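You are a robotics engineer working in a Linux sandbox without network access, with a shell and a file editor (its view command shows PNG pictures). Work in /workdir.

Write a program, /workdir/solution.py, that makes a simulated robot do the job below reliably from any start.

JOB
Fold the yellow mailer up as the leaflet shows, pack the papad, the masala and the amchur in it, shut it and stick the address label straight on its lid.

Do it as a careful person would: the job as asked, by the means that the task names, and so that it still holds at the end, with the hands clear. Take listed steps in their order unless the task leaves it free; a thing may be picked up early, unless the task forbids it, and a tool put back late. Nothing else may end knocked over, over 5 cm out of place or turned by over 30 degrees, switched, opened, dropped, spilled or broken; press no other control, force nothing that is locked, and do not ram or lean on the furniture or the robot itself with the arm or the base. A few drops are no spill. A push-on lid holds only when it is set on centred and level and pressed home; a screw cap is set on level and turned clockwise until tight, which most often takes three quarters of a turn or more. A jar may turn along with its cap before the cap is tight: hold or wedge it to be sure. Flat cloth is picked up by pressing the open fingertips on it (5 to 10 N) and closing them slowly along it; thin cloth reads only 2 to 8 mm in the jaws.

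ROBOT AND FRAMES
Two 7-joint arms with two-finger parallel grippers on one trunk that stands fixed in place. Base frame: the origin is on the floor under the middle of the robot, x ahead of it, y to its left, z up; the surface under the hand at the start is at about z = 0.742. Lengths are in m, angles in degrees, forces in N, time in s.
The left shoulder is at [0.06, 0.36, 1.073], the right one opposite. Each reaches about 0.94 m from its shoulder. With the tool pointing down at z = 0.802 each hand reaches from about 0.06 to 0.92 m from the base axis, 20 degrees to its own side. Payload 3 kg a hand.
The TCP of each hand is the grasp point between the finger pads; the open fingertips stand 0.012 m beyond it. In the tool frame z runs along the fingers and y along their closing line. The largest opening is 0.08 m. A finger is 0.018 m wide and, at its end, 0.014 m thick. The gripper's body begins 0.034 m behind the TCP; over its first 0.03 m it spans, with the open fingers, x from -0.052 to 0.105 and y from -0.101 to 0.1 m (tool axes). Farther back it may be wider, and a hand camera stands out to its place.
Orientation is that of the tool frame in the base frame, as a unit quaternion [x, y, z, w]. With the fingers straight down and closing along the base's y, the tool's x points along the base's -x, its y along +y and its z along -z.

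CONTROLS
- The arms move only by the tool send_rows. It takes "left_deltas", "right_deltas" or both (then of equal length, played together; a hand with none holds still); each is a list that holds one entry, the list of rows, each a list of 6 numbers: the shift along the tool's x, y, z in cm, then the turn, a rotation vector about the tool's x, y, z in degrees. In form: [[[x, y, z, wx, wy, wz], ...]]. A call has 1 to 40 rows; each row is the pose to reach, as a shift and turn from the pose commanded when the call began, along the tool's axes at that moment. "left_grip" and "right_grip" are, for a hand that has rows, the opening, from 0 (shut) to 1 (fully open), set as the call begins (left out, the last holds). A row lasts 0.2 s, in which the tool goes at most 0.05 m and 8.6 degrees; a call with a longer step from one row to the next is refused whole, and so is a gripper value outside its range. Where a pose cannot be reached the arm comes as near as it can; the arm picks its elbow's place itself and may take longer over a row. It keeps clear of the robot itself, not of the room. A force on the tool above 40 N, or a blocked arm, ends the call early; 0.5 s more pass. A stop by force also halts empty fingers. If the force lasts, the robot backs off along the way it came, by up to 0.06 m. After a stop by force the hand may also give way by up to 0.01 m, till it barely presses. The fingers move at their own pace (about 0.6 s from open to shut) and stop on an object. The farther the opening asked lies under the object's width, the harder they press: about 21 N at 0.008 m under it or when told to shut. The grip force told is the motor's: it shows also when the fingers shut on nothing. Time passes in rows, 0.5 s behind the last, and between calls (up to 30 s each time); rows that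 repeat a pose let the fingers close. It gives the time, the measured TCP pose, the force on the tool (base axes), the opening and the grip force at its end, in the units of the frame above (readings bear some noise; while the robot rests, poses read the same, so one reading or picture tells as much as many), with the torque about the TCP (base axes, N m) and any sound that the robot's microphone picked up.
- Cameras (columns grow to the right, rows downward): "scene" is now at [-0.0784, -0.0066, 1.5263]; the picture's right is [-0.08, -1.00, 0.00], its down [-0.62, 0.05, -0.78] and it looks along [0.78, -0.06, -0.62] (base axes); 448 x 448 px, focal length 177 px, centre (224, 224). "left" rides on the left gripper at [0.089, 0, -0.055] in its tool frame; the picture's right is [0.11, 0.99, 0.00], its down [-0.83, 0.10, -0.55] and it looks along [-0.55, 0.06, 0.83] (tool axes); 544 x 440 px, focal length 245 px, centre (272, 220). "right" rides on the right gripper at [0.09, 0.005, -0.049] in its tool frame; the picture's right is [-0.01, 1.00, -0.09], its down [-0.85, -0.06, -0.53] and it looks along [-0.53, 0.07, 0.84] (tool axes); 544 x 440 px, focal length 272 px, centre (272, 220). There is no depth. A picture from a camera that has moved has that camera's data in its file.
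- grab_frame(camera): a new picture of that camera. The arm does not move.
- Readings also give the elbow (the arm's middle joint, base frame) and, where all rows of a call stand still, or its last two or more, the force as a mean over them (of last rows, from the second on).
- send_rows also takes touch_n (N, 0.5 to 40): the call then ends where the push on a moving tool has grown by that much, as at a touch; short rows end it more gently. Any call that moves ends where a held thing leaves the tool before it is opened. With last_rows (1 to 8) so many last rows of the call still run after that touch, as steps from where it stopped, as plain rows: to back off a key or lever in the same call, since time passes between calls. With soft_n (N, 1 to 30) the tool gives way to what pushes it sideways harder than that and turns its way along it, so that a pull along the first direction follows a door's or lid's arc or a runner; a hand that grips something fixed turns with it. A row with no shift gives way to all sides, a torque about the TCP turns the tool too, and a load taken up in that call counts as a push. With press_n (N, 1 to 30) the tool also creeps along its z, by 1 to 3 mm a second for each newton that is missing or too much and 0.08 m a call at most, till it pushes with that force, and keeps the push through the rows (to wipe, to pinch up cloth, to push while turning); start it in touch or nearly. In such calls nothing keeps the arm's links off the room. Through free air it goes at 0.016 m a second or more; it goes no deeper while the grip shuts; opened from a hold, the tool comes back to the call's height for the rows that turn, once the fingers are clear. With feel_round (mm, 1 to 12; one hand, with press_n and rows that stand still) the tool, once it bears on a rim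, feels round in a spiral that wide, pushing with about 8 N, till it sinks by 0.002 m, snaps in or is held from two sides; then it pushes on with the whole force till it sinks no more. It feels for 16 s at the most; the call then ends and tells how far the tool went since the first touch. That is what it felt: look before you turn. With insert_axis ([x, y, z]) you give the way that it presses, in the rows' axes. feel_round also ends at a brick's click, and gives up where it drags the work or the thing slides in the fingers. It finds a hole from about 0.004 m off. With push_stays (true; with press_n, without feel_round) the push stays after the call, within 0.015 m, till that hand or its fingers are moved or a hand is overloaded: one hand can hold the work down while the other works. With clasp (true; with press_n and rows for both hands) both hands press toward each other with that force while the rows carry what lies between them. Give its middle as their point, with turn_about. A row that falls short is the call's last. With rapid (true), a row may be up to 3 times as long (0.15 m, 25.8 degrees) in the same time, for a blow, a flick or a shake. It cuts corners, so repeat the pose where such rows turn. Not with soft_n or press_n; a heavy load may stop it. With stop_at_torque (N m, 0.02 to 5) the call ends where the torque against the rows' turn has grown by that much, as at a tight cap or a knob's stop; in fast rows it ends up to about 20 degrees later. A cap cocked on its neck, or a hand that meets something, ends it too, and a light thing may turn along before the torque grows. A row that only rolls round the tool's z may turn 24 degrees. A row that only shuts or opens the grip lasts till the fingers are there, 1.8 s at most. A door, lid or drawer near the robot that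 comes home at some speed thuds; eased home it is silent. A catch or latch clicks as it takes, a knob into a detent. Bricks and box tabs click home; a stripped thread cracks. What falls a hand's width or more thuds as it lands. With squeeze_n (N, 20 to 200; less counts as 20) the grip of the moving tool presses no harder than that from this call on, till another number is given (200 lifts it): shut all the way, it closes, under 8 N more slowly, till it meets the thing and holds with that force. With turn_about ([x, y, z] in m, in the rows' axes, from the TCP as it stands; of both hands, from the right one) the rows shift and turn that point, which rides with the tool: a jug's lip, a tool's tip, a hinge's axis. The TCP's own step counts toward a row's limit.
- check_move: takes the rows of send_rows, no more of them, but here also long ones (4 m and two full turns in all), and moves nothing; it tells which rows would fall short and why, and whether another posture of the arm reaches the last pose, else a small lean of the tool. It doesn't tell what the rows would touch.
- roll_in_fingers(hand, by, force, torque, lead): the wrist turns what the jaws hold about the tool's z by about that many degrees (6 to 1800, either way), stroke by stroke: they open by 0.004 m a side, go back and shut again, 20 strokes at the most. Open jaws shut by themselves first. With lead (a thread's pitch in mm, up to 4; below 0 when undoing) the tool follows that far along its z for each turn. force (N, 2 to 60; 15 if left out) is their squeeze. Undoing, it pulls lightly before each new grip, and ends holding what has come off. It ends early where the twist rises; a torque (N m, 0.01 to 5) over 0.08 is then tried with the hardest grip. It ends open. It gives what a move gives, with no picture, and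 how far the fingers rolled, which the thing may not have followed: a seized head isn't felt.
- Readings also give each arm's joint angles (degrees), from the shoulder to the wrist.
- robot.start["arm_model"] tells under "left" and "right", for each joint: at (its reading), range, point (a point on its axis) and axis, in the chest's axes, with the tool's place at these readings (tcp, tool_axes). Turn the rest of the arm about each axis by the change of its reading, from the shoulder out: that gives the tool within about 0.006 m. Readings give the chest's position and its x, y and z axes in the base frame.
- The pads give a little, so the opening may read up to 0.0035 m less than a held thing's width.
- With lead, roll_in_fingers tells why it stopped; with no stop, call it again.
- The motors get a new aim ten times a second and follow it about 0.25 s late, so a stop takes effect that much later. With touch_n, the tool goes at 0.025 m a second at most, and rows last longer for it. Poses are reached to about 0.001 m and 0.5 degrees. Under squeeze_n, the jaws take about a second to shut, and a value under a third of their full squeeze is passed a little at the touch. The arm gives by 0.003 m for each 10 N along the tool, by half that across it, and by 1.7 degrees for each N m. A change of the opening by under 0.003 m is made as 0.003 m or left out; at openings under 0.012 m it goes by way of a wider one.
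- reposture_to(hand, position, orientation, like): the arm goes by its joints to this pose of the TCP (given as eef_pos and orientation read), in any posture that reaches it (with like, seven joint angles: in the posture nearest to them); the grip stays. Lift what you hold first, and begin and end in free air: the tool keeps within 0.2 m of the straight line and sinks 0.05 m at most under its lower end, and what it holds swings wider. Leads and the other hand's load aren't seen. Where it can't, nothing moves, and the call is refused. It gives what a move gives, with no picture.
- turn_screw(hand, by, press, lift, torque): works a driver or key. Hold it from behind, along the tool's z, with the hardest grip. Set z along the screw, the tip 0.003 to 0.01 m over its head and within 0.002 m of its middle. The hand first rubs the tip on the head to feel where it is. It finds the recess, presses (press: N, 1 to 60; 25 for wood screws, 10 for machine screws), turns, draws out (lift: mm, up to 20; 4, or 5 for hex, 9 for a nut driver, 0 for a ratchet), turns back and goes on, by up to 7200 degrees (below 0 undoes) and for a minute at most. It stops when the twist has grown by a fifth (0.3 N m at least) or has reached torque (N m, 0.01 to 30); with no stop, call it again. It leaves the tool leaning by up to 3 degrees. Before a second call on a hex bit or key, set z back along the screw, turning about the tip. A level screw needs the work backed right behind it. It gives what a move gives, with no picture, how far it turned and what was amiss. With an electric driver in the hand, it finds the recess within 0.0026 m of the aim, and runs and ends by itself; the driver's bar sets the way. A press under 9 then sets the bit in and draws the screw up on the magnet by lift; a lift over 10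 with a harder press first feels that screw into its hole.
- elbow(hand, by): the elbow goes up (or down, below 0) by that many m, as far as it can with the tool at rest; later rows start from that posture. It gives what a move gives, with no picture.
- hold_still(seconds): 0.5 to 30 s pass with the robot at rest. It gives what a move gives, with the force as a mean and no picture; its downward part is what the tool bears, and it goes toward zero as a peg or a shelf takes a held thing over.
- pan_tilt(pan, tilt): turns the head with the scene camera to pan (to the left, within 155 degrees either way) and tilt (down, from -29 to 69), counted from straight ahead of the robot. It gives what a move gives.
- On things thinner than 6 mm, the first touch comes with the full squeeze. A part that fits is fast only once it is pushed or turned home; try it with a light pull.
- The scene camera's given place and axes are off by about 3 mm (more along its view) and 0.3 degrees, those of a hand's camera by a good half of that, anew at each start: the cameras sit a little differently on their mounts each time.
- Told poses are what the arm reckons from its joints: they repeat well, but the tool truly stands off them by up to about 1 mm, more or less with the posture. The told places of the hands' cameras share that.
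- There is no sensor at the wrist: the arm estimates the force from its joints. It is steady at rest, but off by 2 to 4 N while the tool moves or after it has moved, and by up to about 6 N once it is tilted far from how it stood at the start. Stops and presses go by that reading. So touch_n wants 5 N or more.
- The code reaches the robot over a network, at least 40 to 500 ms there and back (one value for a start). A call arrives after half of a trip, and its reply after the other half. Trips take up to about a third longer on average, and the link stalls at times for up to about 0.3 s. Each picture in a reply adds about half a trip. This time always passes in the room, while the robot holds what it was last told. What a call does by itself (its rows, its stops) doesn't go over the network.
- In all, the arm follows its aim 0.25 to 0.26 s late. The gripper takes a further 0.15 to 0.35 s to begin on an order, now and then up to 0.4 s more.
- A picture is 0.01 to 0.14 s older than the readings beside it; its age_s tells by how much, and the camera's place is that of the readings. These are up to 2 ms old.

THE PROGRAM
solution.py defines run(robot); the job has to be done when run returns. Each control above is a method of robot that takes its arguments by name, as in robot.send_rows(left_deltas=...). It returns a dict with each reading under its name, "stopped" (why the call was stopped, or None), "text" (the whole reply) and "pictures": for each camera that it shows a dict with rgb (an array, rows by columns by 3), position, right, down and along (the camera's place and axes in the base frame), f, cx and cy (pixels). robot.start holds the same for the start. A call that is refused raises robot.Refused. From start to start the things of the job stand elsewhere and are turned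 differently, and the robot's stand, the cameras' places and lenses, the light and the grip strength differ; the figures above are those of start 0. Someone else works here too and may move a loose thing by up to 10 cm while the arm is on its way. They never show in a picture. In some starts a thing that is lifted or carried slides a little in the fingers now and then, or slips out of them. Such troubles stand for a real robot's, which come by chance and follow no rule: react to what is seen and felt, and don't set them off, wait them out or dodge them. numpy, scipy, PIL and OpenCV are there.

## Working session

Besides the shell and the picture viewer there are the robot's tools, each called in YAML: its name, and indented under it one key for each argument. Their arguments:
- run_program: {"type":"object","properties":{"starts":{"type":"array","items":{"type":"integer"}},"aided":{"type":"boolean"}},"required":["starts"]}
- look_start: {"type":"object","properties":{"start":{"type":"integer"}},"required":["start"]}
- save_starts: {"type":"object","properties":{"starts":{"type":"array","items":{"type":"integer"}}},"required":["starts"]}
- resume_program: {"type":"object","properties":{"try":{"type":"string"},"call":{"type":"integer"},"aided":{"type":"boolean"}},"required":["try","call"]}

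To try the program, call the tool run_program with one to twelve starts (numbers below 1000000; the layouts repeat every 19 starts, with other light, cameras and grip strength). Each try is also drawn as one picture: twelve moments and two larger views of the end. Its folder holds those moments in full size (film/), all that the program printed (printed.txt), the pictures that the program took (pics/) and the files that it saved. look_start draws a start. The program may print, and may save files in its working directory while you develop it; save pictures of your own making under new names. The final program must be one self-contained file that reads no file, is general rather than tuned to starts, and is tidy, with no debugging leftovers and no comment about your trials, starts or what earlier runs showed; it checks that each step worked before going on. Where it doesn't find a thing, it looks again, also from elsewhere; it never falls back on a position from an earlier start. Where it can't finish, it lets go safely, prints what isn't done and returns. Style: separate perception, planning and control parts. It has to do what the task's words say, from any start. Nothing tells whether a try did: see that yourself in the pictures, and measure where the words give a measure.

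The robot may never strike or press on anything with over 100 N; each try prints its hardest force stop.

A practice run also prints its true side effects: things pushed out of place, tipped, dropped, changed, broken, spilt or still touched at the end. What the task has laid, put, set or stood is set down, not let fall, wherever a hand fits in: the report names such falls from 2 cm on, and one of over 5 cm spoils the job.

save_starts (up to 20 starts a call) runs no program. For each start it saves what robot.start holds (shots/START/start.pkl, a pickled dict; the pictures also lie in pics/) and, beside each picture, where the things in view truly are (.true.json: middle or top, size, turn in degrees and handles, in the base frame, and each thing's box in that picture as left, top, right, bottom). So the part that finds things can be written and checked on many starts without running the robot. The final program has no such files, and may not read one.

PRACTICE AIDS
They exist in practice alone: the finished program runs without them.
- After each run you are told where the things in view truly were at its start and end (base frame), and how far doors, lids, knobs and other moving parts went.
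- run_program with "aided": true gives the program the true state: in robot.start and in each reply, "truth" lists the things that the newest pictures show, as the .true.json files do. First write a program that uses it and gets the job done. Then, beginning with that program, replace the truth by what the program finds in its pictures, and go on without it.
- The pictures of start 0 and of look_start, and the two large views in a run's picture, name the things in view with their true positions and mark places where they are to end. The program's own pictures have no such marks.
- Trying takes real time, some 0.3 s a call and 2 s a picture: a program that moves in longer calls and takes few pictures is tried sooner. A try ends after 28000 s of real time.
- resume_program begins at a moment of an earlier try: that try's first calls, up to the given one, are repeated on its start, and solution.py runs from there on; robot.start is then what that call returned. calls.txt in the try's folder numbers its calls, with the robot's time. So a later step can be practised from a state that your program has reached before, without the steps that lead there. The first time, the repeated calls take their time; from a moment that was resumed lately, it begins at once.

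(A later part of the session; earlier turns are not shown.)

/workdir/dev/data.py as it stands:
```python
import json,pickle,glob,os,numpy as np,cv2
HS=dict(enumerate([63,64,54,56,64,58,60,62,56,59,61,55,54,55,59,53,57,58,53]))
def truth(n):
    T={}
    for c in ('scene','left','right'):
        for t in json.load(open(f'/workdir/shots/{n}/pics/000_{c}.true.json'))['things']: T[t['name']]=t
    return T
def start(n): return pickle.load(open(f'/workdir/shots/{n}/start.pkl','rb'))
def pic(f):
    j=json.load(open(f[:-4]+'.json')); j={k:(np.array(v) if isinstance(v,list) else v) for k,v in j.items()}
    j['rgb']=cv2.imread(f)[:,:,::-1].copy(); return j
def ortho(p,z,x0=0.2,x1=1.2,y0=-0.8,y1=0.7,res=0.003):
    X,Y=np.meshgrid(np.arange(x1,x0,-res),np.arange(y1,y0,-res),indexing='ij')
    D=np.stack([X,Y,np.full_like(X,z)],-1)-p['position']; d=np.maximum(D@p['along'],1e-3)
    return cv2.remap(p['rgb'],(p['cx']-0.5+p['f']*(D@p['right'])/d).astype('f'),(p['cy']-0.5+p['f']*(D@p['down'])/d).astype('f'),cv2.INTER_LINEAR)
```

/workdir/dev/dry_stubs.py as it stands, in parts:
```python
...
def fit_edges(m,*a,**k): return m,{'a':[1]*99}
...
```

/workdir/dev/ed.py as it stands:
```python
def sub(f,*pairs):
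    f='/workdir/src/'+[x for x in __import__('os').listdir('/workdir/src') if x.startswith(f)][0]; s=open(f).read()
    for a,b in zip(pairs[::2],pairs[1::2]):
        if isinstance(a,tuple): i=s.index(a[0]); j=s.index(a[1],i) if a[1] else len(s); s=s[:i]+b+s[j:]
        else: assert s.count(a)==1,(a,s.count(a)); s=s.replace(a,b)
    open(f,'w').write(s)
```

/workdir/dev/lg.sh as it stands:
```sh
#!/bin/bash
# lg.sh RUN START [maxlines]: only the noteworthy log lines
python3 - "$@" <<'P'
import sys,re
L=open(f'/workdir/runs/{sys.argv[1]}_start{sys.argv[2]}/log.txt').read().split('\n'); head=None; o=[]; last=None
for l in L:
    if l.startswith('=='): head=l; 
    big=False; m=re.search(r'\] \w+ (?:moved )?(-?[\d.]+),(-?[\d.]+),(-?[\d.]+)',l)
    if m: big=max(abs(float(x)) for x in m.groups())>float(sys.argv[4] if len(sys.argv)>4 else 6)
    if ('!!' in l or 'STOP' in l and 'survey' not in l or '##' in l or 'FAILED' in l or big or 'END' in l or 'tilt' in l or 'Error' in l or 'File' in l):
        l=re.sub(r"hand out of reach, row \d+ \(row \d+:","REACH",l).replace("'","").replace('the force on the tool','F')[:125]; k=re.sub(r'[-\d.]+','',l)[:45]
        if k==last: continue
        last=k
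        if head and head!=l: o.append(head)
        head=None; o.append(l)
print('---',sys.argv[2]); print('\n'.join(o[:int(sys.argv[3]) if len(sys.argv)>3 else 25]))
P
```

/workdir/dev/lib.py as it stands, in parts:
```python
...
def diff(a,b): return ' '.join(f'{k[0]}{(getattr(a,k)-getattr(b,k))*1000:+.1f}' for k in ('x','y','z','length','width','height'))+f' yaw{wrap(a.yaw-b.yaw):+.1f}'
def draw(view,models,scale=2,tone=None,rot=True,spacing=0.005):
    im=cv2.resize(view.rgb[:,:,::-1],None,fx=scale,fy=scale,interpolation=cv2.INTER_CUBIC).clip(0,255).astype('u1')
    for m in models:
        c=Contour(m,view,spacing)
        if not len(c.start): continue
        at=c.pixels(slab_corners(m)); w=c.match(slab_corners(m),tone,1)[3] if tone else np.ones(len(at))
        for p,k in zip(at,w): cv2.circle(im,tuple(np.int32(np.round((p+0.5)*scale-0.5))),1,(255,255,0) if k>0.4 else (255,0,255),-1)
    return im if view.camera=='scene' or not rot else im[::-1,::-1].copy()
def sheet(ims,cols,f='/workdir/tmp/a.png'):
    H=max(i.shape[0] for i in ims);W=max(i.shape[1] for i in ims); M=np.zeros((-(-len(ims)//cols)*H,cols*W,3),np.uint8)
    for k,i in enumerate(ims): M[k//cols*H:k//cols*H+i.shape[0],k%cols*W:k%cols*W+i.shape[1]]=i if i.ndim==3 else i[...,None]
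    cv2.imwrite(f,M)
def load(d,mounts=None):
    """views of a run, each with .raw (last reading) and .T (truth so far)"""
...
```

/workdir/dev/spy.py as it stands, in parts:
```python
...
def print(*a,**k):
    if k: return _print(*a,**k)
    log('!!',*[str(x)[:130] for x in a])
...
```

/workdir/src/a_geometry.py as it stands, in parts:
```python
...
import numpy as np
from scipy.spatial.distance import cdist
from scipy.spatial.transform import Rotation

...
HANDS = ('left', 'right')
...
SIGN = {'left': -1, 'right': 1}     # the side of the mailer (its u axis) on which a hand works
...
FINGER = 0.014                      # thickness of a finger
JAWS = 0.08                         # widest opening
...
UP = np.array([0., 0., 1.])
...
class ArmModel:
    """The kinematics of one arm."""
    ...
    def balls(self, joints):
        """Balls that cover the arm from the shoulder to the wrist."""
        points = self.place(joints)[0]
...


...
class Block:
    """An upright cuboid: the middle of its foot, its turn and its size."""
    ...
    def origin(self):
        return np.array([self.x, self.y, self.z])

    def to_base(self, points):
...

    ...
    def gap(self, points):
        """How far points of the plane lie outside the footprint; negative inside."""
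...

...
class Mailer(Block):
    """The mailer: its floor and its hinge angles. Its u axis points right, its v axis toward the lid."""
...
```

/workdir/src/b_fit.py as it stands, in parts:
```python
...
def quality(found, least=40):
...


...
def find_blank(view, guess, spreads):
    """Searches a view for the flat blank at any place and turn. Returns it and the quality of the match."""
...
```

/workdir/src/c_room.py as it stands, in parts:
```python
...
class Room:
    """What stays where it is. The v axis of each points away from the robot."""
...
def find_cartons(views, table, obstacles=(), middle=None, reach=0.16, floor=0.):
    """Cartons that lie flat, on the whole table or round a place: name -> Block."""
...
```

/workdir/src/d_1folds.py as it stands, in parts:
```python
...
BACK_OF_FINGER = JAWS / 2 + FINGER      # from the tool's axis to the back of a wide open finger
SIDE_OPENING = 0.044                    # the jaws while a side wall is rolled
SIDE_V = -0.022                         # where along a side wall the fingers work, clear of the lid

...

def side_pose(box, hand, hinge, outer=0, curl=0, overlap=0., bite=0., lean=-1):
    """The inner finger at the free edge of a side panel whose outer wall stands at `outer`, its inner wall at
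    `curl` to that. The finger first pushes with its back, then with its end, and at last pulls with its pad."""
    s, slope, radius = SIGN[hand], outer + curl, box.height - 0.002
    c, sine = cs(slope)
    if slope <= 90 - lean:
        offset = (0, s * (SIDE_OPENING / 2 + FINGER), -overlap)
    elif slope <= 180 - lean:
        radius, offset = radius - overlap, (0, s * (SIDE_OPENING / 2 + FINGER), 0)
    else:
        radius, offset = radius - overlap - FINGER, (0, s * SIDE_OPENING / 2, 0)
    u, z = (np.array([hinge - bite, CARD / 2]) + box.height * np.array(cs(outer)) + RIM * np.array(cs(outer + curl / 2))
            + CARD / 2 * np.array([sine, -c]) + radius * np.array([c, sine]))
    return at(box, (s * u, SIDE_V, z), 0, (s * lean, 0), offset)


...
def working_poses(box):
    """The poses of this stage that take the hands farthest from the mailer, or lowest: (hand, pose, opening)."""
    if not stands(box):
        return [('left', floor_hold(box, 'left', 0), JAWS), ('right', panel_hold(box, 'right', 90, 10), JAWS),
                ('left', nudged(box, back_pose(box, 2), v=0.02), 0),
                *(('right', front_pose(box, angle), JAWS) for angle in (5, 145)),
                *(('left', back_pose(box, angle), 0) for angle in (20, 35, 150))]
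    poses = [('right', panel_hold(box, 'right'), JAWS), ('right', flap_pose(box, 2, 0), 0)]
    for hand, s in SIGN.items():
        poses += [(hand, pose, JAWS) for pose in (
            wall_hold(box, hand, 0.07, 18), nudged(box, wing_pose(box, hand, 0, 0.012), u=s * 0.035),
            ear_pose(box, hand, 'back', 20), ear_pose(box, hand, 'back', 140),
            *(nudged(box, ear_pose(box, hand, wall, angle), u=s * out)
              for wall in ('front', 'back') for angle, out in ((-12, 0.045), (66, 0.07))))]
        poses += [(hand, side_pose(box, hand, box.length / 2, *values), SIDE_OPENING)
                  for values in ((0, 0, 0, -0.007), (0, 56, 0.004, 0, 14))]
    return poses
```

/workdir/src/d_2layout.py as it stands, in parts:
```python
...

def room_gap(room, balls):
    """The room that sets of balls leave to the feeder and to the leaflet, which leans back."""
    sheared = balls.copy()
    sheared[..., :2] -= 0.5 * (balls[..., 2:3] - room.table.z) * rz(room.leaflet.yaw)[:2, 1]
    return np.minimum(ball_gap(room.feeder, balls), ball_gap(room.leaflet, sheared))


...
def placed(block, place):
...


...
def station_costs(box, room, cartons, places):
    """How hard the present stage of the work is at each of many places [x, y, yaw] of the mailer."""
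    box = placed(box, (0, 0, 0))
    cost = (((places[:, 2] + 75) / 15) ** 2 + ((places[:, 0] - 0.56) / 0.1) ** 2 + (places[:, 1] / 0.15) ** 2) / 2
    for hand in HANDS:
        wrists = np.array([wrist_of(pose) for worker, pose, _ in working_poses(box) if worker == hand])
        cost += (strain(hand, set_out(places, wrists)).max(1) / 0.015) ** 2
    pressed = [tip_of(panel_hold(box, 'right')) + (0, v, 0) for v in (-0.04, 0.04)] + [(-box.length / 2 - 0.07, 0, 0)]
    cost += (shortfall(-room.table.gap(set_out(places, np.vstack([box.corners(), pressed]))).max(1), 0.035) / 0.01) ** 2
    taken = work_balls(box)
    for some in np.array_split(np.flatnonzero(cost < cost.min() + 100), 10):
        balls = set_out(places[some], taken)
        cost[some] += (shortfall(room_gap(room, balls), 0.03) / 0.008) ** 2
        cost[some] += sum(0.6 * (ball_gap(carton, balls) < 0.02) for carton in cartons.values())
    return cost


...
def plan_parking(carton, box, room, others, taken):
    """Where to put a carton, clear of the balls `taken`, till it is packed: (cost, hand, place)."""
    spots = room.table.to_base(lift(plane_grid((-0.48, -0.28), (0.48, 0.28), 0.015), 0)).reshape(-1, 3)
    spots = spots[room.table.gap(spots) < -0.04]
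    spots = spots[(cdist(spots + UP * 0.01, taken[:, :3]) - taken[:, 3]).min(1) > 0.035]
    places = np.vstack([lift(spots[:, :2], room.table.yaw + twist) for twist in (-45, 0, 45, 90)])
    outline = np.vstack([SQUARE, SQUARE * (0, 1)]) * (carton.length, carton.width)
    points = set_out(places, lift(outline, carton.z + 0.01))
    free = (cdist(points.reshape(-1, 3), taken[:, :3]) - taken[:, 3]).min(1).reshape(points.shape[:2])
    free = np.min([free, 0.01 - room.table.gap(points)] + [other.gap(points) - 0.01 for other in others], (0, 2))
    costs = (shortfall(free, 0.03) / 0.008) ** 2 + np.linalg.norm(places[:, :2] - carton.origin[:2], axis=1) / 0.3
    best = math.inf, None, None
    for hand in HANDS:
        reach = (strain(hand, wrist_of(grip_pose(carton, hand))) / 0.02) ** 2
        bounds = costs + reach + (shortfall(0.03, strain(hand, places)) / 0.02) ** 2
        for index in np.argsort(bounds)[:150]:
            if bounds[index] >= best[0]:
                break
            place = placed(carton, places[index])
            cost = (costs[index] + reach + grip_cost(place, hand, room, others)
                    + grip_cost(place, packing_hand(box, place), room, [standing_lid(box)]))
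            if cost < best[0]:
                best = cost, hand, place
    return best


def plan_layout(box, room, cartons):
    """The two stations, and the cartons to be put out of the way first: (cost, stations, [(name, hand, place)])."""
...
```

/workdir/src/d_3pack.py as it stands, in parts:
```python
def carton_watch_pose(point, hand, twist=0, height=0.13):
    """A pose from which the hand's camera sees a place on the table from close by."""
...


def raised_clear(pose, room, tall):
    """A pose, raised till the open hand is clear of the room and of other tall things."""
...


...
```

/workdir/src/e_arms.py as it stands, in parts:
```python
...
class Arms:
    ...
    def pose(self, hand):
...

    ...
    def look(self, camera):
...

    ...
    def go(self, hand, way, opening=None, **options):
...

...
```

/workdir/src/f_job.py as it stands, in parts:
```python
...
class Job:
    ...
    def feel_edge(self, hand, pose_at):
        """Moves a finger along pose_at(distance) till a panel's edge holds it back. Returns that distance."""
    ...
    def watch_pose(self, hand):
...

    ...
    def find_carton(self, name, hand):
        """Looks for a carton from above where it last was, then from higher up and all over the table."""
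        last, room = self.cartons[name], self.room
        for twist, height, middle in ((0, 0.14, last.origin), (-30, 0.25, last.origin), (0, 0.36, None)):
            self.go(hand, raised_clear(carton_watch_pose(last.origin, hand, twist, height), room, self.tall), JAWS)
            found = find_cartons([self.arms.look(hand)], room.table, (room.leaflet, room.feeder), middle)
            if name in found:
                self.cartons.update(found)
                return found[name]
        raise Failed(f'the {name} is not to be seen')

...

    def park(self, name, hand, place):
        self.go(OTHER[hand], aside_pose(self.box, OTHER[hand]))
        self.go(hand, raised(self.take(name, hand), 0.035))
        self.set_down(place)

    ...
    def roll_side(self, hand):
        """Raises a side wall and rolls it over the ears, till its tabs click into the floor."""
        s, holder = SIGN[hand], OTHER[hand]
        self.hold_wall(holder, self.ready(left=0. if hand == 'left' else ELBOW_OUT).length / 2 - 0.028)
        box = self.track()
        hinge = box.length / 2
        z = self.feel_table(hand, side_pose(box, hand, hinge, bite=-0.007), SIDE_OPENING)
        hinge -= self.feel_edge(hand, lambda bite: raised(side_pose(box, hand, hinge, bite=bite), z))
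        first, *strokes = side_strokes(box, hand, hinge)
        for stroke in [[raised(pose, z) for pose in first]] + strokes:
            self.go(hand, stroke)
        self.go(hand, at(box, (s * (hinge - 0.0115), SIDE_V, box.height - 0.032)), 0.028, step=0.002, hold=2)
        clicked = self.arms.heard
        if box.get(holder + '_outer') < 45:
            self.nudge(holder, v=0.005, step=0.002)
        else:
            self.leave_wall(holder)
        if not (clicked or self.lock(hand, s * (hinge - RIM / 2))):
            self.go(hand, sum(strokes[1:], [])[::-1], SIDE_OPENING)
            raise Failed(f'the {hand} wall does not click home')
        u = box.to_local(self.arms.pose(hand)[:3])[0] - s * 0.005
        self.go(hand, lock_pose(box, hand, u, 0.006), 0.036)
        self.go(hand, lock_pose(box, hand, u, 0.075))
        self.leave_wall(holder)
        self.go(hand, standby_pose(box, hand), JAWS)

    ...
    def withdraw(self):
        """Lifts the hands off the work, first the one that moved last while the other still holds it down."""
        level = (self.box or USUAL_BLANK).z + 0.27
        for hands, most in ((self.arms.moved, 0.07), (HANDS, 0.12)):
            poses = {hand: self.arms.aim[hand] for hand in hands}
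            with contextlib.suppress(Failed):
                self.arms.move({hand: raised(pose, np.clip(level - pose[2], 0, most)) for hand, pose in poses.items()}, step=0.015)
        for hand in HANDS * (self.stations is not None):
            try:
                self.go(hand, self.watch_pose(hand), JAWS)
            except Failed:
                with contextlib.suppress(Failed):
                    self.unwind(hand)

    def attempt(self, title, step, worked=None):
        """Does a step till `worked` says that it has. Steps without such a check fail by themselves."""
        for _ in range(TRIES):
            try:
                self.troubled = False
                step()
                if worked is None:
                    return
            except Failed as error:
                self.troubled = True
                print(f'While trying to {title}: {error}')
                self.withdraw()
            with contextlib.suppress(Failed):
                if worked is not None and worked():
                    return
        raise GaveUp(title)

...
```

```bash
cd /workdir; for s in 32 28; do ls runs/073_start$s; cat runs/073_start$s/printed.txt | tail -5; tail -3 runs/073_start$s/log.txt; tail -2 runs/073_start$s/calls.txt | cut -c1-200; done; for s in 4 34 38; do dev/lg.sh 073 $s 22; done
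```

```text
calls.txt
film
film.png
log.txt
pics
printed.txt
raw.jsonl
solution.py
state1.pkl
== 0 @1 t=1 survey
[23] STOP ['survey+23'] in row 12 (right hand): the force on the tool changed by as much as
== 1 @25 t=47 make_room
24 43.9 s send_rows
25 47.0 s send_rows
calls.txt
film
film.png
log.txt
pics
printed.txt
raw.jsonl
solution.py
state1.pkl
== 0 @1 t=1 survey
[24] STOP ['survey+23'] in row 9 (right hand): the force on the tool changed by as much as 
== 1 @26 t=50 make_room
25 46.3 s send_rows
26 49.6 s send_rows
--- 4
== 10 @254 t=598 roll_side
[279] STOP [roll_side+11] in row 6 (left hand): the held thing left the tool; the commanded p
[291] STOP [clicks+3, lock+15] in row 1 (left hand): the held thing left the tool; the commanded p
[312] ## [clicks+3, lock+15] heard click
== 11 @320 t=730 roll_side
[343] STOP [roll_side+10] in row 3 (right hand): F passed its limit at 49
!! While trying to roll the right wall over: stopped in row 3 (right hand): F passed its limit at 49 N (the readi
[376] STOP [roll_side+10] in row 2 (right hand): F passed its limit at 51
!! While trying to roll the right wall over: stopped in row 2 (right hand): F passed its limit at 51 N (the readi
FAILED roll the right wall over
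--- 34
== 1 @26 t=45 make_room
[38] STOP [set_down+2, park+3] in row 12 (left hand): the held thing left the tool; the commanded 
!! While trying to put the papad aside: stopped in row 12 (left hand): the held thing left the tool; the commanded pose is no
!! While trying to put the papad aside: the papad is no longer there
== 10 @306 t=606 roll_side
[338] ## [clicks+3, lock+15] heard click
== 14 @445 t=828 pack
[461] STOP [pack+6] in row 21 (left hand): the held thing left the tool; the commanded 
!! While trying to pack the amchur: stopped in row 21 (left hand): the held thing left the tool; the commanded pose is now th
!! While trying to pack the amchur: the amchur is not to be seen
FAILED pack the amchur
--- 38
== 0 @1 t=1 survey
!! While trying to find the things: the flat mailer is not to be seen
== 10 @253 t=583 roll_side
[277] STOP [roll_side+10] in row 3 (left hand): F passed its limit at 50 
!! While trying to roll the left wall over: stopped in row 3 (left hand): F passed its limit at 50 N (the reading
!! While trying to roll the left wall over: felt no edge
FAILED roll the left wall over
```

```bash
cd /workdir && for s in 29 41 7 21 36 22 30; do dev/lg.sh 073 $s 14 | grep -v heard; grep -h "label" runs/073_start$s/log.txt | grep -v "==\|\[[0-9]*\]"; done
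```

```text
--- 29
== 10 @230 t=466 roll_side
== 11 @273 t=535 roll_side
[297] STOP [roll_side+11] in row 4 (right hand): the held thing left the tool; the commanded 
== 23 @578 t=1079 END
  held label 0.8 26.7 -1.1 q0.73
  label [20.5  1.3 61.9] -1.3 q0.81 True
--- 41
== 10 @205 t=474 roll_side
[227] STOP [roll_side+11] in row 4 (left hand): the held thing left the tool; the commanded p
[236] STOP [clicks+3, lock+14] in row 4 (left hand): the held thing left the tool; the commanded p
== 11 @252 t=561 roll_side
[280] STOP [clicks+3, lock+15] in row 7 (right hand): F passed its limit at 40
== 23 @516 t=1070 END
  held label -1.5 27.3 0.4 q0.82
  label [20.4 -0.3 57. ] 0.6 q0.87 True
--- 7
== 10 @239 t=504 roll_side
== 23 @552 t=1060 END
  held label 1.1 29.6 -0.4 q0.74
  label [19.6  2.7 63.5] -0.8 q0.83 True
--- 21
== 10 @230 t=454 roll_side
== 11 @272 t=518 roll_side
[302] STOP [clicks+3, lock+14] in row 4 (right hand): the held thing left the tool; the commanded 
== 18 @476 t=852 tuck
[486] STOP [tuck+7] in row 7 (right hand): the held thing left the tool; the commanded 
== 23 @545 t=974 END
  held label 0.2 27.6 0.3 q0.71
  label [23.4 -1.  54.9] -0.0 q0.80 True
--- 36
== 2 @68 t=142 drag
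[78] STOP [slide+11, drag+9] in row 16 (right hand): F passed its limit at 4
== 10 @252 t=530 roll_side
== 18 @500 t=949 tuck
[509] STOP [tuck+7] in row 9 (right hand): the held thing left the tool; the commanded 
== 20 @519 t=985 take_label
!! While trying to take the label: it found no way there; nothing moved
== 23 @569 t=1076 END
!! While trying to take the label: it found no way there; nothing moved
  held label -0.6 26.5 -0.7 q0.67
  label [21.9 -0.1 58.7] -0.4 q0.84 True
--- 22
== 10 @206 t=452 roll_side
== 12 @286 t=587 pack
[302] STOP [pack+6] in row 5 (left hand): the held thing left the tool; the commanded p
!! While trying to pack the papad: stopped in row 5 (left hand): the held thing left the tool; the commanded pose is now the 
== 18 @476 t=913 tuck
[486] STOP [tuck+7] in row 9 (right hand): the held thing left the tool; the commanded 
== 23 @541 t=1041 END
  held label 1.8 28.2 -0.4 q0.74
  label [21.8  1.2 57. ] -0.7 q0.82 True
--- 30
== 1 @26 t=47 make_room
!! While trying to put the amchur aside: the amchur is no longer there
[50] ## [withdraw+9, make_room+4] left hand out of reach,  row 15 (row 15: the arm would meet the other arm; short by 0.011 m
== 10 @296 t=598 roll_side
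== 11 @340 t=670 roll_side
[377] STOP [clicks+3, lock+14] in row 4 (right hand): the held thing left the tool; the commanded 
== 19 @571 t=1066 turn_box
[582] watch -0.8,-1.6,11.1 q0.73 lr=80/90 li=99/90 ri=85/90
== 20 @582 t=1083 take_label
[588] ready -0.3,-1.8,11.0 q0.71 lr=80/90 li=99/90
== 23 @629 t=1175 END
  held label 0.8 28.9 -0.2 q0.68
  label [21.2  2.6 57.2] -0.0 q0.84 True
```

```bash
cd /workdir && free -m && cat > tmp/mem.py <<'E'
exec(open('/workdir/dev/lib.py').read())
import resource
d=pickle.load(open(f'/workdir/runs/073_start{sys.argv[1]}/state1.pkl','rb')); box=Mailer(**d['box']); room=Room(*[Block(**b) for b in d['room']]); C={k:Block(**c) for k,c in d['cartons'].items()}
t=time.time(); r=plan_layout(box,room,C); print(r[0],r[1].round(2).tolist(),time.time()-t,resource.getrusage(0).ru_maxrss//1000,'MB')
E
for s in 28 32 36; do OMP_NUM_THREADS=1 python3 tmp/mem.py $s; done; python3 dev/calls.py 073_38 262 282 lr | cut -c1-230; grep -A12 "== 10" runs/073_start38/log.txt | cut -c1-150
```

```text
               total        used        free      shared  buff/cache   available
Mem:            3983         341        3467          13         408        3641
Swap:              0           0           0
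5.385551558369056 [[0.53, -0.16, -70.0], [0.53, -0.16, -70.0]] 22.165154933929443 1174 MB
46.39051190366892 [[0.71, 0.04, -60.0], [0.7, 0.12, -80.0]] 6.1200666427612305 1332 MB
20.450097150302742 [[0.47, -0.02, -85.0], [0.47, -0.02, -85.0]] 23.362303972244263 1075 MB
L/2 94.6 W/2 52.8 H 63.2
262 bear+9 l:-229.8,-40.4,120.4 F-1,-1,0 w79.5/0 r:100.6,-39.7,56.5 F2,-0,4 w79.9/0 b=81 f=82 rbe=80 rfe=82
263 bear+9 l:-229.9,-40.5,120.4 F-1,-1,0 w79.5/0 r:100.5,-39.4,56.1 F2,-1,9 w79.9/1
264 hold_wall+4 l:-229.8,-40.5,120.4 F-1,-1,0 w79.5/0 r:100.5,-36.3,56.5 F1,-0,9 w79.9/0 f=85
265 bear+9 l:-230.0,-40.6,120.5 F-1,-1,0 w79.5/0 r:100.4,-35.9,56.1 F1,-2,18 w79.9/0
269 feel_table+2 l:-269.2,-22.1,-3.6 F-0,-2,2 w43.6/0 r:100.9,-35.9,56.0 F1,-2,18 w79.9/0
270 feel_table+6 l:-269.3,-22.5,0.5 F-1,-2,0 w43.6/0 r:100.9,-35.9,56.0 F1,-2,17 w79.9/0
271 feel_edge+4 l:-260.8,-22.4,0.3 F-4,-1,1 w42.9/0 r:100.9,-35.9,56.0 F1,-2,18 w79.9/0
272 roll_side+10 l:-209.5,-21.8,42.0 F-2,-0,2 w43.6/0 r:101.0,-35.9,56.0 F1,-2,17 w79.9/1 li=66 lt=13
273 roll_side+10 l:-151.7,-22.1,86.7 F-3,-0,0 w43.6/0 r:101.1,-35.9,56.0 F1,-2,18 w79.9/0 lbe=80 lfe=81 li=64 lo=43 lt=15
274 roll_side+10 l:-79.4,-22.2,78.5 F-3,-0,1 w43.6/0 r:101.1,-36.0,56.0 F-0,-3,18 w79.9/0 lbe=88 lfe=89 li=67 lo=84
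275 roll_side+10 l:-75.6,-22.2,71.7 F-2,0,2 w43.6/0 r:101.1,-35.9,56.0 F-0,-2,17 w79.9/0 li=76 lo=86 lt=17
276 roll_side+10 l:-69.5,-22.1,68.9 F-2,-4,30 w44.2/1 r:101.1,-36.2,56.0 F0,-1,16 w79.9/0 lbe=91 lfe=92 li=70 lo=90 lt=21
277 roll_side+10 l:-65.9,-20.7,68.7 F-2,-0,6 w43.6/1 r:102.1,-35.2,56.2 F2,-0,2 w79.9/0 M2,2 t0 lfe=89 li=46 lt=46 STOP
278 withdraw+6 l:-66.4,-21.4,135.8 F-0,-1,-1 w43.6/0 r:102.1,-35.2,56.2 F1,-1,2 w79.9/1 M2,2 t0 lfe=81 li=39
279 withdraw+6 l:-67.3,-21.3,254.3 F-0,-2,-0 w43.6/0 r:101.3,-35.5,175.5 F1,-0,0 w79.9/0 M2,2 t0 f=84 l=3
280 withdraw+9 l:-181.2,-32.5,266.4 F-0,-1,0 w79.5/0 r:100.9,-35.4,175.3 F1,0,-1 w79.9/0 M2,2 t0 b=79
281 withdraw+9 l:-180.9,-32.5,266.3 F-1,-1,1 w79.5/0 r:178.4,-30.0,269.2 F1,2,-1 w79.9/0 M2,2 t0 lo=48 lt=27
282 watch+6 l:-180.9,-32.5,266.3 F-1,-1,0 w79.5/0 r:178.8,-29.8,269.3 F1,2,-1 w79.9/0 M2,2 t0
== 10 @253 t=583 roll_side
[258] ready -0.4,0.2,0.4 q0.70
[268] roll_side 0.1,0.2,0.4 q0.74
  table 0.0
  edge 0.5
[277] STOP ['roll_side+10'] in row 3 (left hand): the force on the tool passed its limit at 50 
!! While trying to roll the left wall over: stopped in row 3 (left hand): the force on the tool passed its limit at 50 N (the reading
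[285] watch 0.1,-0.0,0.2 q0.61 lfe=81/88 lr=27/90 li=39/90 lo=48/50
[288] rolled 0.1,-0.2,0.2 q0.69 lo=48/50 lr=27/55 li=39/0
[293] ready -0.5,0.7,0.1 q0.67 lr=27/55 li=39/0
[303] roll_side 0.2,0.1,0.3 q0.67 lr=27/55 li=38/0
  table 0.0
!! While trying to roll the left wall over: felt no edge
```

```bash
cd /workdir && python3 dev/calls.py 073_4 335 345 lrj | cut -c1-300; grep -A12 "== 11" runs/073_start4/log.txt | cut -c1-150; cat dev/calls.py; cat tmp/t5.py
```

```text
L/2 96.5 W/2 54.5 H 64.5
336 feel_table+2 l:-102.5,-37.4,56.6 F-3,-1,21 w79.7/1 j-34,32,40,140,-94,6,82 r:272.6,-22.0,0.2 F-2,-2,6 w44.0/0 j-17,51,36,107,-48,39,28 b=88 f=90 lbe=90 lfe=90 li=99 lo=90 lt=80
337 feel_edge+4 l:-102.4,-37.4,56.6 F-3,-1,21 w79.5/1 j-34,32,40,140,-94,6,82 r:265.2,-22.6,0.4 F3,0,0 w43.4/0 j-16,50,36,107,-48,39,29
338 roll_side+10 l:-102.5,-37.4,56.6 F-3,-1,21 w79.7/1 j-34,32,40,140,-94,6,81 r:212.6,-22.4,44.2 F4,-0,2 w43.5/0 j-26,53,48,110,-36,38,19 rfe=83 ri=51 ro=4 rt=23
339 roll_side+10 l:-102.4,-37.7,56.6 F-3,-1,21 w79.7/1 j-34,32,40,140,-94,6,81 r:153.3,-22.4,89.2 F2,1,-1 w43.7/0 j-22,48,51,111,-33,41,25 rbe=84 rfe=86 ri=48 ro=50
340 roll_side+10 l:-102.4,-37.7,56.6 F-3,-1,21 w79.7/1 j-34,32,40,140,-94,6,81 r:80.0,-22.4,80.1 F0,0,1 w43.7/0 j-9,47,46,107,-38,42,36 rbe=90 rfe=90 ri=52 ro=90
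341 roll_side+10 l:-102.4,-37.7,56.6 F-3,-1,20 w79.7/1 j-34,32,40,140,-94,6,81 r:75.9,-22.7,72.7 F1,-0,2 w43.8/0 j-2,46,42,104,-42,46,41 ri=62 rt=28
342 roll_side+10 l:-102.4,-37.8,56.6 F-3,-1,20 w79.7/0 j-34,32,40,140,-94,6,82 r:74.7,-22.4,64.5 F3,-7,25 w44.3/1 j-0,47,40,104,-42,46,42 ri=71 rt=30
343 roll_side+10 l:-102.2,-37.0,57.0 F-2,-0,4 w79.4/0 j-34,32,40,140,-94,6,82 r:74.7,-21.7,64.5 F-1,-0,6 w44.2/1 j0,46,40,103,-42,47,43 ri=74 STOP
344 withdraw+6 l:-102.2,-37.0,56.9 F-2,-1,4 w79.5/0 j-34,32,40,140,-94,6,82 r:74.8,-21.5,133.9 F0,-2,-0 w43.8/0 j-3,39,44,105,-36,51,39 l=3 ri=38 rt=13
345 withdraw+6 l:-101.6,-36.8,176.1 F1,-1,-1 w79.5/0 j-78,23,89,151,-50,16,44 r:75.3,-22.0,253.4 F-2,-1,1 w43.8/0 j-8,29,52,101,-27,63,34
== 11 @320 t=730 roll_side
[325] ready 0.2,-0.7,0.1 q0.71 lr=80/90 li=99/90
[335] roll_side -0.2,-0.8,-0.0 q0.71 lr=80/90 li=99/90
  table -0.2
  edge 0.5
[343] STOP ['roll_side+10'] in row 3 (right hand): the force on the tool passed its limit at 49
!! While trying to roll the right wall over: stopped in row 3 (right hand): the force on the tool passed its limit at 49 N (the readi
[351] watch -0.4,1.1,-0.4 q0.60 lr=80/90 li=99/90 rr=13/90 ri=38/90 ro=50/50
[354] rolled 0.2,1.6,-0.3 q0.54 rfe=86/80 lr=80/90 li=99/90 ro=75/75 rr=13/0 ri=38/0
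[358] ready -0.2,-1.0,-0.3 q0.57 rfe=86/78 rbe=85/92 lr=80/90 li=99/90 ro=49/75 rr=13/0 ri=38/0
[367] roll_side -0.5,-1.0,-0.3 q0.54 lr=80/90 li=99/90 rr=13/0 ri=38/0
  table -0.5
  edge 3.1
"""calls.py run first last [hands]"""
import sys,json,glob,pickle
exec(open('/workdir/src/a_geometry.py').read())
d=glob.glob('/workdir/runs/'+sys.argv[1].replace('_','_start'))[0]; a,b=int(sys.argv[2]),int(sys.argv[3]); hs=sys.argv[4] if len(sys.argv)>4 else 'lr'
box=Mailer(**pickle.load(open(max(glob.glob(d+'/state*.pkl'),key=lambda f:int(f.split('state')[-1][:-4])),'rb'))['box']); T={}; last={}
tr=[]
try:
    f=open(d+'/tracks.pkl','rb')
    while 1: tr.append(pickle.load(f))
except Exception: pass
print(f'L/2 {box.length*500:.1f} W/2 {box.width*500:.1f} H {box.height*1000:.1f}')
for l in open(d+'/raw.jsonl'):
    r=json.loads(l); F={t['name'].replace('yellow mailer ',''):t for t in r.get('truth',[])}; T.update(F)
    if not a<=r['n']<=b or 'left_eef_pos' not in r or r['call']=='grab_frame': continue
    old=[t for t in tr if t[1]<r['n']]
    if old: box=Mailer(**old[-1][4])
    o=f"{r['n']} {r['where'][0]}"
    for h in HANDS:
        if h[0] in hs:
            p=pose_of(np.array(r[h+'_eef_pos']),Rotation.from_quat(r[h+'_orientation']).as_matrix(),0)
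            o+=f' {h[0]}:'+','.join(f'{x*1000:.1f}' for x in box.to_local(tip_of(p)))+' F'+','.join(f'{x:.0f}' for x in r[h+'_force']@rz(box.yaw))+f" w{r[h+'_gripper_width']*1000:.1f}/{r[h+'_finger_force']:.0f}"
            if 'j' in hs: o+=' j'+','.join(f'{x:.0f}' for x in r[h+'_joint angles'])
    if 'yellow mailer' in F:
        m=F['yellow mailer']; e=box.to_local(m['centre'])*1000
        if np.abs(e[:2]).max()>1.5 or m['tilt']: o+=f" M{e[0]:.0f},{e[1]:.0f} t{m['tilt']}"
    for k,t in sorted(F.items()):
        if 'now' in t and abs(t['now']-last.get(k,0))>1.5: o+=' '+''.join(w[0] for w in k.replace(' wall','').split())+f"={t['now']:.0f}"; last[k]=t['now']
    print(o+(' STOP' if r['stopped'] else '')+(' CLICK' if 'heard' in r else ''))
exec(open('/workdir/dev/trk.py').read())
ims=[]
for a in sys.argv[1:]:
  run,ns=a.split(':')
  for n,w,views,prior,e,t,A,T in tracks(run,[int(a) for a in ns.split(',')]):
    ims+=[draw(v,[],1) for v in views]
sheet(ims,3)
```

```bash
cd /workdir && grep -A30 "== 14" runs/073_start34/log.txt | cut -c1-130; python3 dev/calls.py 073_34 452 511 l | cut -c1-110; cat > tmp/t.py <<'E'
exec(open('/workdir/dev/lib.py').read())
d='/workdir/runs/073_start34'; S=pickle.load(open(d+'/state14.pkl','rb')); room=Room(*[Block(**b) for b in S['room']])
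V=[v for v in load(d,S['mounts']) if v.n>461 and v.where[0].startswith(('find_carton','take'))]
ims=[]
for v in V:
    F=find_cartons([v],room.table,(room.leaflet,room.feeder)); t=v.T['amchur']
    print(v.n,v.where[0],t['centre'],t['yaw'],t['tilt'],t['size'],{k:c.origin.round(3).tolist() for k,c in F.items()})
    ims.append(draw(v,list(F.values()),1))
sheet(ims[:6],3)
E
rm -f tmp/a.png; python3 tmp/t.py
```

```text
== 14 @445 t=828 pack
[449] ready -0.7,0.6,0.1 q0.73 lr=84/90 li=95/90 rr=94/90 ri=85/90
[461] STOP ['pack+6'] in row 21 (left hand): the held thing left the tool; the commanded 
!! While trying to pack the amchur: stopped in row 21 (left hand): the held thing left the tool; the commanded pose is now the mea
[469] watch -0.3,0.3,0.3 q0.78 lr=84/90 li=95/90 rr=94/90 ri=85/90
[475] ready -0.4,0.7,0.2 q0.72 lr=84/90 li=95/90 rr=94/90 ri=85/90
!! While trying to pack the amchur: the amchur is not to be seen
[491] watch -0.2,0.5,0.2 q0.78 lr=84/90 li=95/90 rr=94/90 ri=85/90
[495] ready -0.3,0.9,0.1 q0.73 lr=84/90 li=95/90 rr=94/90 ri=85/90
!! While trying to pack the amchur: the amchur is not to be seen
[511] watch -0.2,0.4,0.2 q0.79 lr=84/90 li=95/90 rr=94/90 ri=85/90
FAILED pack the amchur
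L/2 92.9 W/2 53.9 H 52.8
452 find_carton+4 l:-60.4,380.8,126.6 F0,-1,-2 w79.9/0 b=91 f=90 l=3 ri=85 ro=90 rt=94
454 take+5 l:-23.6,427.1,99.9 F0,-1,-1 w79.9/0
456 take+5 l:-23.6,427.4,40.0 F1,-0,-0 w79.9/0
458 take+11 l:-23.2,427.1,27.7 F-1,-1,1 w60.1/0
459 take+12 l:-22.7,427.1,10.6 F-2,-1,0 w60.1/0
460 take+14 l:-22.9,427.2,10.4 F-2,-1,0 w36.5/18
461 pack+6 l:-248.2,30.0,44.7 F-1,0,-1 w16.1/0 li=95 lo=90 lt=84 STOP
462 withdraw+6 l:-248.0,29.5,115.5 F-0,-1,-1 w0.0/30
463 withdraw+6 l:-248.1,29.8,234.8 F-0,-0,-2 w0.0/30
464 withdraw+9 l:-181.4,17.4,270.4 F-1,-2,-1 w79.9/0
465 withdraw+9 l:-181.4,17.6,270.1 F0,-1,-1 w79.9/0
466 watch+6 l:-181.4,17.5,270.2 F0,-1,-1 w79.9/0
470 reposture+5 l:-181.0,16.8,269.9 F-1,-1,-2 w79.9/0
471 reposture+5 l:-181.1,16.6,270.0 F-1,-1,-2 w79.9/0
472 ready+5 l:-230.8,-40.0,119.8 F0,-0,1 w79.9/0
476 pack+3 l:-230.8,-39.3,120.0 F0,-0,0 w79.9/0
477 pack+4 l:-259.0,140.9,125.3 F-0,-2,0 w79.9/0
478 find_carton+4 l:-60.8,381.0,127.3 F1,-1,1 w79.9/0
480 find_carton+4 l:-61.3,381.3,237.5 F-1,-1,-1 w79.9/0
482 find_carton+4 l:-61.0,381.3,347.3 F1,-1,-1 w79.9/0
484 withdraw+6 l:-61.0,381.3,347.0 F1,-1,-1 w79.9/0
485 withdraw+6 l:-61.1,381.2,347.0 F1,-2,0 w79.9/0
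486 withdraw+9 l:-182.1,16.8,270.2 F1,-2,-0 w79.9/0
487 withdraw+9 l:-181.8,17.0,270.3 F-0,-2,0 w79.9/0
488 watch+6 l:-181.8,17.1,270.3 F-0,-2,0 w79.9/0
492 ready+5 l:-230.4,-39.5,120.2 F0,-1,1 w79.9/0
496 pack+3 l:-230.6,-39.1,119.9 F-0,-1,0 w79.9/0
497 pack+4 l:-259.6,140.9,125.4 F-0,-1,0 w79.9/0
498 find_carton+4 l:-60.7,380.8,126.8 F-1,0,-0 w79.9/0
500 find_carton+4 l:-61.5,382.5,237.5 F-0,-1,1 w79.9/0
502 find_carton+4 l:-59.8,381.1,346.8 F-1,-0,-2 w79.9/0
504 withdraw+6 l:-59.8,381.2,347.9 F0,-1,-1 w79.9/0
505 withdraw+6 l:-60.1,381.3,347.5 F0,-1,-1 w79.9/0
506 withdraw+9 l:-182.0,17.1,270.3 F1,-1,0 w79.9/0
507 withdraw+9 l:-181.8,17.5,269.9 F1,-1,-1 w79.9/0
508 watch+6 l:-181.7,17.5,270.0 F1,-2,-1 w79.9/0
479 find_carton+5 [0.437, 0.227, 0.758] 179.0 0 [0.057, 0.038, 0.02] {}
481 find_carton+5 [0.437, 0.227, 0.758] 179.0 0 [0.057, 0.038, 0.02] {}
483 find_carton+5 [0.437, 0.227, 0.758] 179.0 0 [0.057, 0.038, 0.02] {}
499 find_carton+5 [0.437, 0.227, 0.758] 179.0 0 [0.057, 0.038, 0.02] {}
501 find_carton+5 [0.437, 0.227, 0.758] 179.0 0 [0.057, 0.038, 0.02] {}
503 find_carton+5 [0.437, 0.227, 0.758] 179.0 0 [0.057, 0.038, 0.02] {}
```

View /workdir/tmp/a.png

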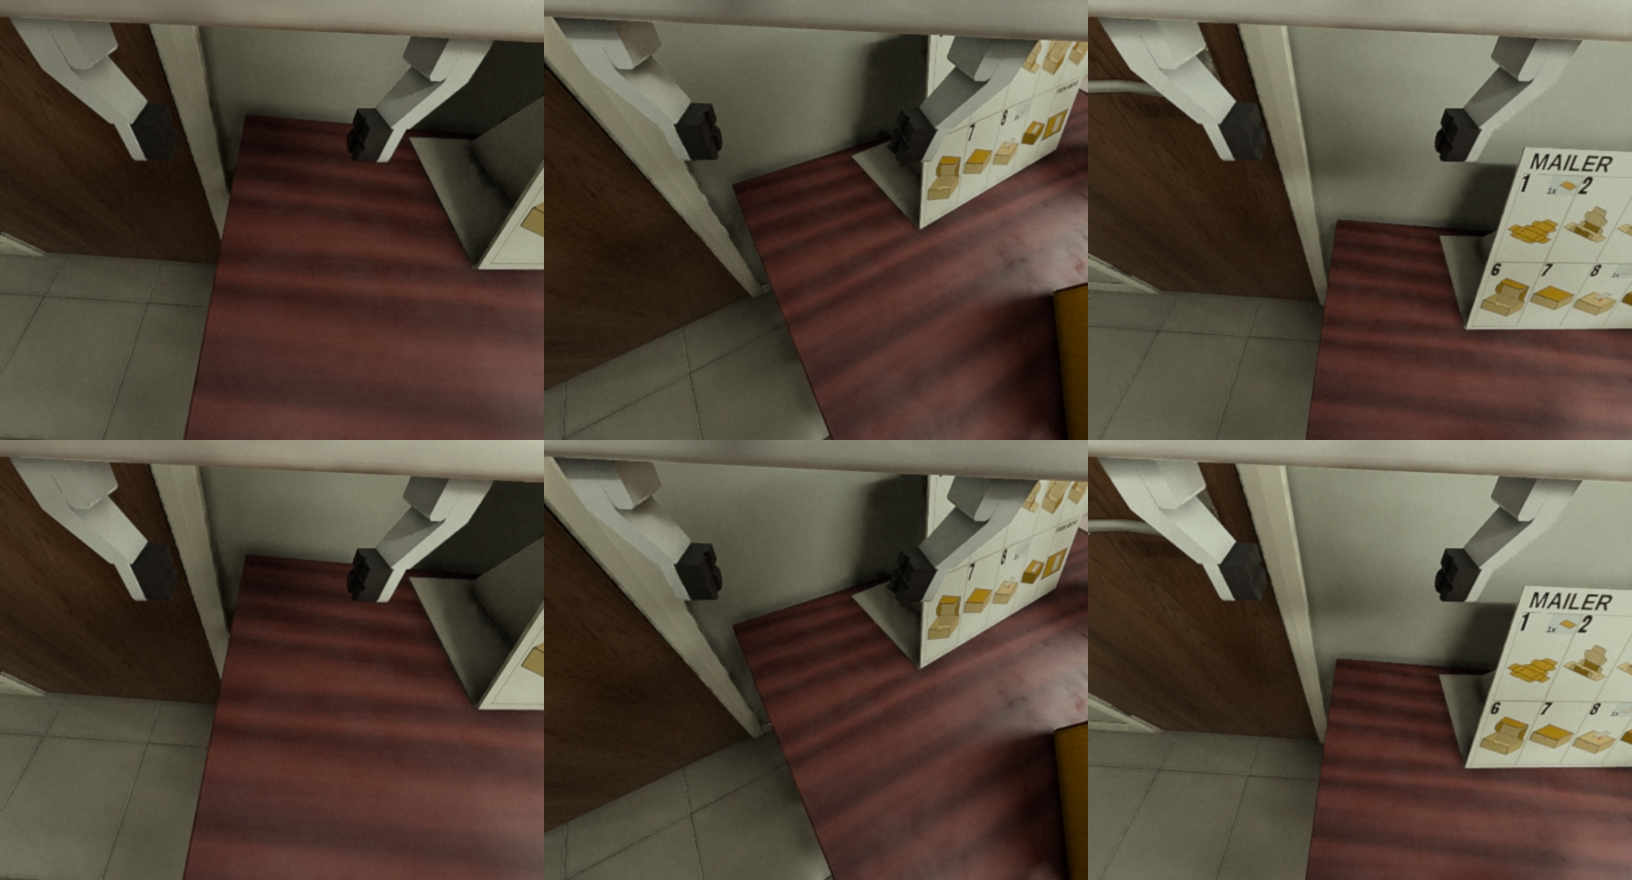

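```bash
cd /workdir && grep -n "SIDE_OPENING" src/*.py | cut -c1-60; cat > tmp/e.py <<'E'
exec(open('dev/ed.py').read())
sub('a_', "from scipy.spatial.distance import cdist\n", "from scipy.spatial import KDTree\nfrom scipy.spatial.distance import cdist\n")
sub('d_1', "SIDE_OPENING = 0.044                    # the jaws while a side wall is rolled\n", "",
'def side_pose(', '''def side_opening(box):
    """The jaws while a side wall is rolled: the outer finger has to come down outside the wall."""
    return max(0.044, box.height - 0.013)


def side_pose(''',
"    s, slope, radius = SIGN[hand], outer + curl, box.height - 0.002\n", "    s, slope, radius, pad = SIGN[hand], outer + curl, box.height - 0.002, side_opening(box) / 2\n",
"(0, s * (SIDE_OPENING / 2 + FINGER), -overlap)", "(0, s * (pad + FINGER), -overlap)",
"(0, s * (SIDE_OPENING / 2 + FINGER), 0)", "(0, s * (pad + FINGER), 0)",
"(0, s * SIDE_OPENING / 2, 0)", "(0, s * pad, 0)",
"*values), SIDE_OPENING)", "*values), side_opening(box))")
sub('d_2', 'def room_gap(', '''def clearance(points, balls):
    """How far each point lies from the nearest of many balls."""
    return np.min([KDTree(balls[balls[:, 3] == radius, :3]).query(points)[0] - radius for radius in set(balls[:, 3])], 0)


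def room_gap(''',
"(cdist(spots + UP * 0.01, taken[:, :3]) - taken[:, 3]).min(1) > 0.035", "clearance(spots + UP * 0.01, taken) > 0.035",
"""    free = (cdist(points.reshape(-1, 3), taken[:, :3]) - taken[:, 3]).min(1).reshape(points.shape[:2])
    free = np.min([free, 0.01 - room.table.gap(points)] + [other.gap(points) - 0.01 for other in others], (0, 2))
""", """    free = np.min([clearance(points, taken), 0.01 - room.table.gap(points)]
                  + [other.gap(points) - 0.01 for other in others], (0, 2))
""",
"cost.min() + 100), 10)", "cost.min() + 100), 30)")
sub('f_', "bite=-0.007), SIDE_OPENING)", "bite=-0.007), side_opening(box))",
"[::-1], SIDE_OPENING)", "[::-1], side_opening(box))",
"        hinge -= self.feel_edge(", "        with contextlib.suppress(Failed):       # after a first try, the edge stands off the table\n            hinge -= self.feel_edge(",
("        last, room = self.cartons[name], self.room\n", "            if name in found:"),
'''        last, room = self.cartons[name].origin, self.room
        spots = [room.table.to_base((SIGN[hand] * 0.3, v, 0)) for v in (0.1, -0.15)]
        for point, twist, height in [(last, 0, 0.14), (last, -30, 0.25)] + [(spot, 0, 0.36) for spot in [last] + spots]:
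            self.go(hand, raised_clear(carton_watch_pose(point, hand, twist, height), room, self.tall), JAWS)
            found = find_cartons([self.arms.look(hand)], room.table, (room.leaflet, room.feeder), point, 1.15 * height)
''',
"        for hand in HANDS * (self.stations is not None):\n",
"""        if self.stations is None:
            return
        for hand in sorted(HANDS, key=lambda hand: SIGN[hand] * (self.watch_pose(hand) - self.arms.aim[hand])[1]):
""",
"                print(f'While trying to {title}: {error}')\n", "                print(f'While trying to {title}: {error}')\n                self.note_slip()\n",
"    def park(self, name, hand, place):", '''    def note_slip(self):
        """A carton that has slipped out of the fingers is to be looked for under them."""
        if self.carried and not self.arms.carrier:
            self.cartons[self.carried] = placed(self.cartons[self.carried], self.arms.pose(self.arms.moved[0])[[0, 1, 3]])
            self.carried = None

    def park(self, name, hand, place):''')
E
python3 tmp/e.py; for s in 28 32 36; do OMP_NUM_THREADS=1 python3 tmp/mem.py $s; done
cat > tmp/t.py <<'E'
exec(open('/workdir/dev/lib.py').read())
USUAL_BLANK = Mailer(0, 0, 0.742, 0, 0.178, 0.107, 0.058)
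BLANK_SPREADS = dict(x=0.03, y=0.03, yaw=8, length=0.015, width=0.006, height=0.005)
_s=start(0); ARMS={h:ArmModel(_s['arm_model'][h],_s['chest position']) for h in HANDS}
d='/workdir/runs/073_start38'; V=load(d)[:8]; T=V[7].T
for v in V: v.robot=np.vstack([v.robot]+[ARMS[h].balls(np.array(v.raw[h+'_joint angles'])) for h in HANDS])
m=T['yellow mailer']; tb=Mailer(*m['centre'][:2],m['foot_top_z'][0],m['yaw'],*m['size'][:2],0.063); ims=[]
for wide in (V[1:4],V[5:8]):
    F=[find_blank(view, USUAL_BLANK, BLANK_SPREADS) for view in wide]
    for b,q in F: print(diff(b,tb),round(q,2))
    box,found=fit_edges(max(F,key=lambda f:f[1])[0], dict(BLANK_SPREADS, z=0.01), wide, blank_edge); print('all',diff(box,tb),quality(found))
    ims+=[draw(v,[box],1,blank_edge) for v in wide]
sheet(ims[:3],3)
E
rm -f tmp/a.png; python3 tmp/t.py
```

```text
src/d_1folds.py:8:SIDE_OPENING = 0.044                    # 
src/d_1folds.py:132:        offset = (0, s * (SIDE_OPENING /
src/d_1folds.py:134:        radius, offset = radius - overla
src/d_1folds.py:136:        radius, offset = radius - overla
src/d_1folds.py:217:        poses += [(hand, side_pose(box, 
src/f_job.py:397:        z = self.feel_table(hand, side_pose
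src/f_job.py:409:            self.go(hand, sum(strokes[1:], 
5.385551558369056 [[0.53, -0.16, -70.0], [0.53, -0.16, -70.0]] 17.506906986236572 513 MB
46.39051190366892 [[0.71, 0.04, -60.0], [0.7, 0.12, -80.0]] 4.116974353790283 260 MB
20.450097150302742 [[0.47, -0.02, -85.0], [0.47, -0.02, -85.0]] 18.960301876068115 522 MB
x+0.5 y-3.4 z+0.0 l+1.2 w+1.0 h+0.5 yaw-0.2 0.92
x+3.3 y+0.5 z+0.0 l+0.8 w+0.7 h+0.1 yaw-0.4 0.91
x-12.9 y+2.0 z+0.0 l-1.5 w-1.7 h-1.0 yaw-0.5 0.94
all x+1.4 y-1.4 z+2.6 l-0.4 w+0.3 h-0.2 yaw-0.3 0.5995731068310689
x+1.0 y-3.7 z+0.0 l+1.4 w+1.2 h+0.6 yaw-0.2 0.94
x+3.1 y+0.1 z+0.0 l+1.0 w+0.6 h+0.0 yaw-0.4 0.89
x-12.9 y+2.0 z+0.0 l-1.5 w-1.7 h-1.0 yaw-0.5 0.94
all x+1.4 y-1.7 z+2.3 l-0.1 w+0.5 h-0.1 yaw-0.3 0.6206521056065255
```

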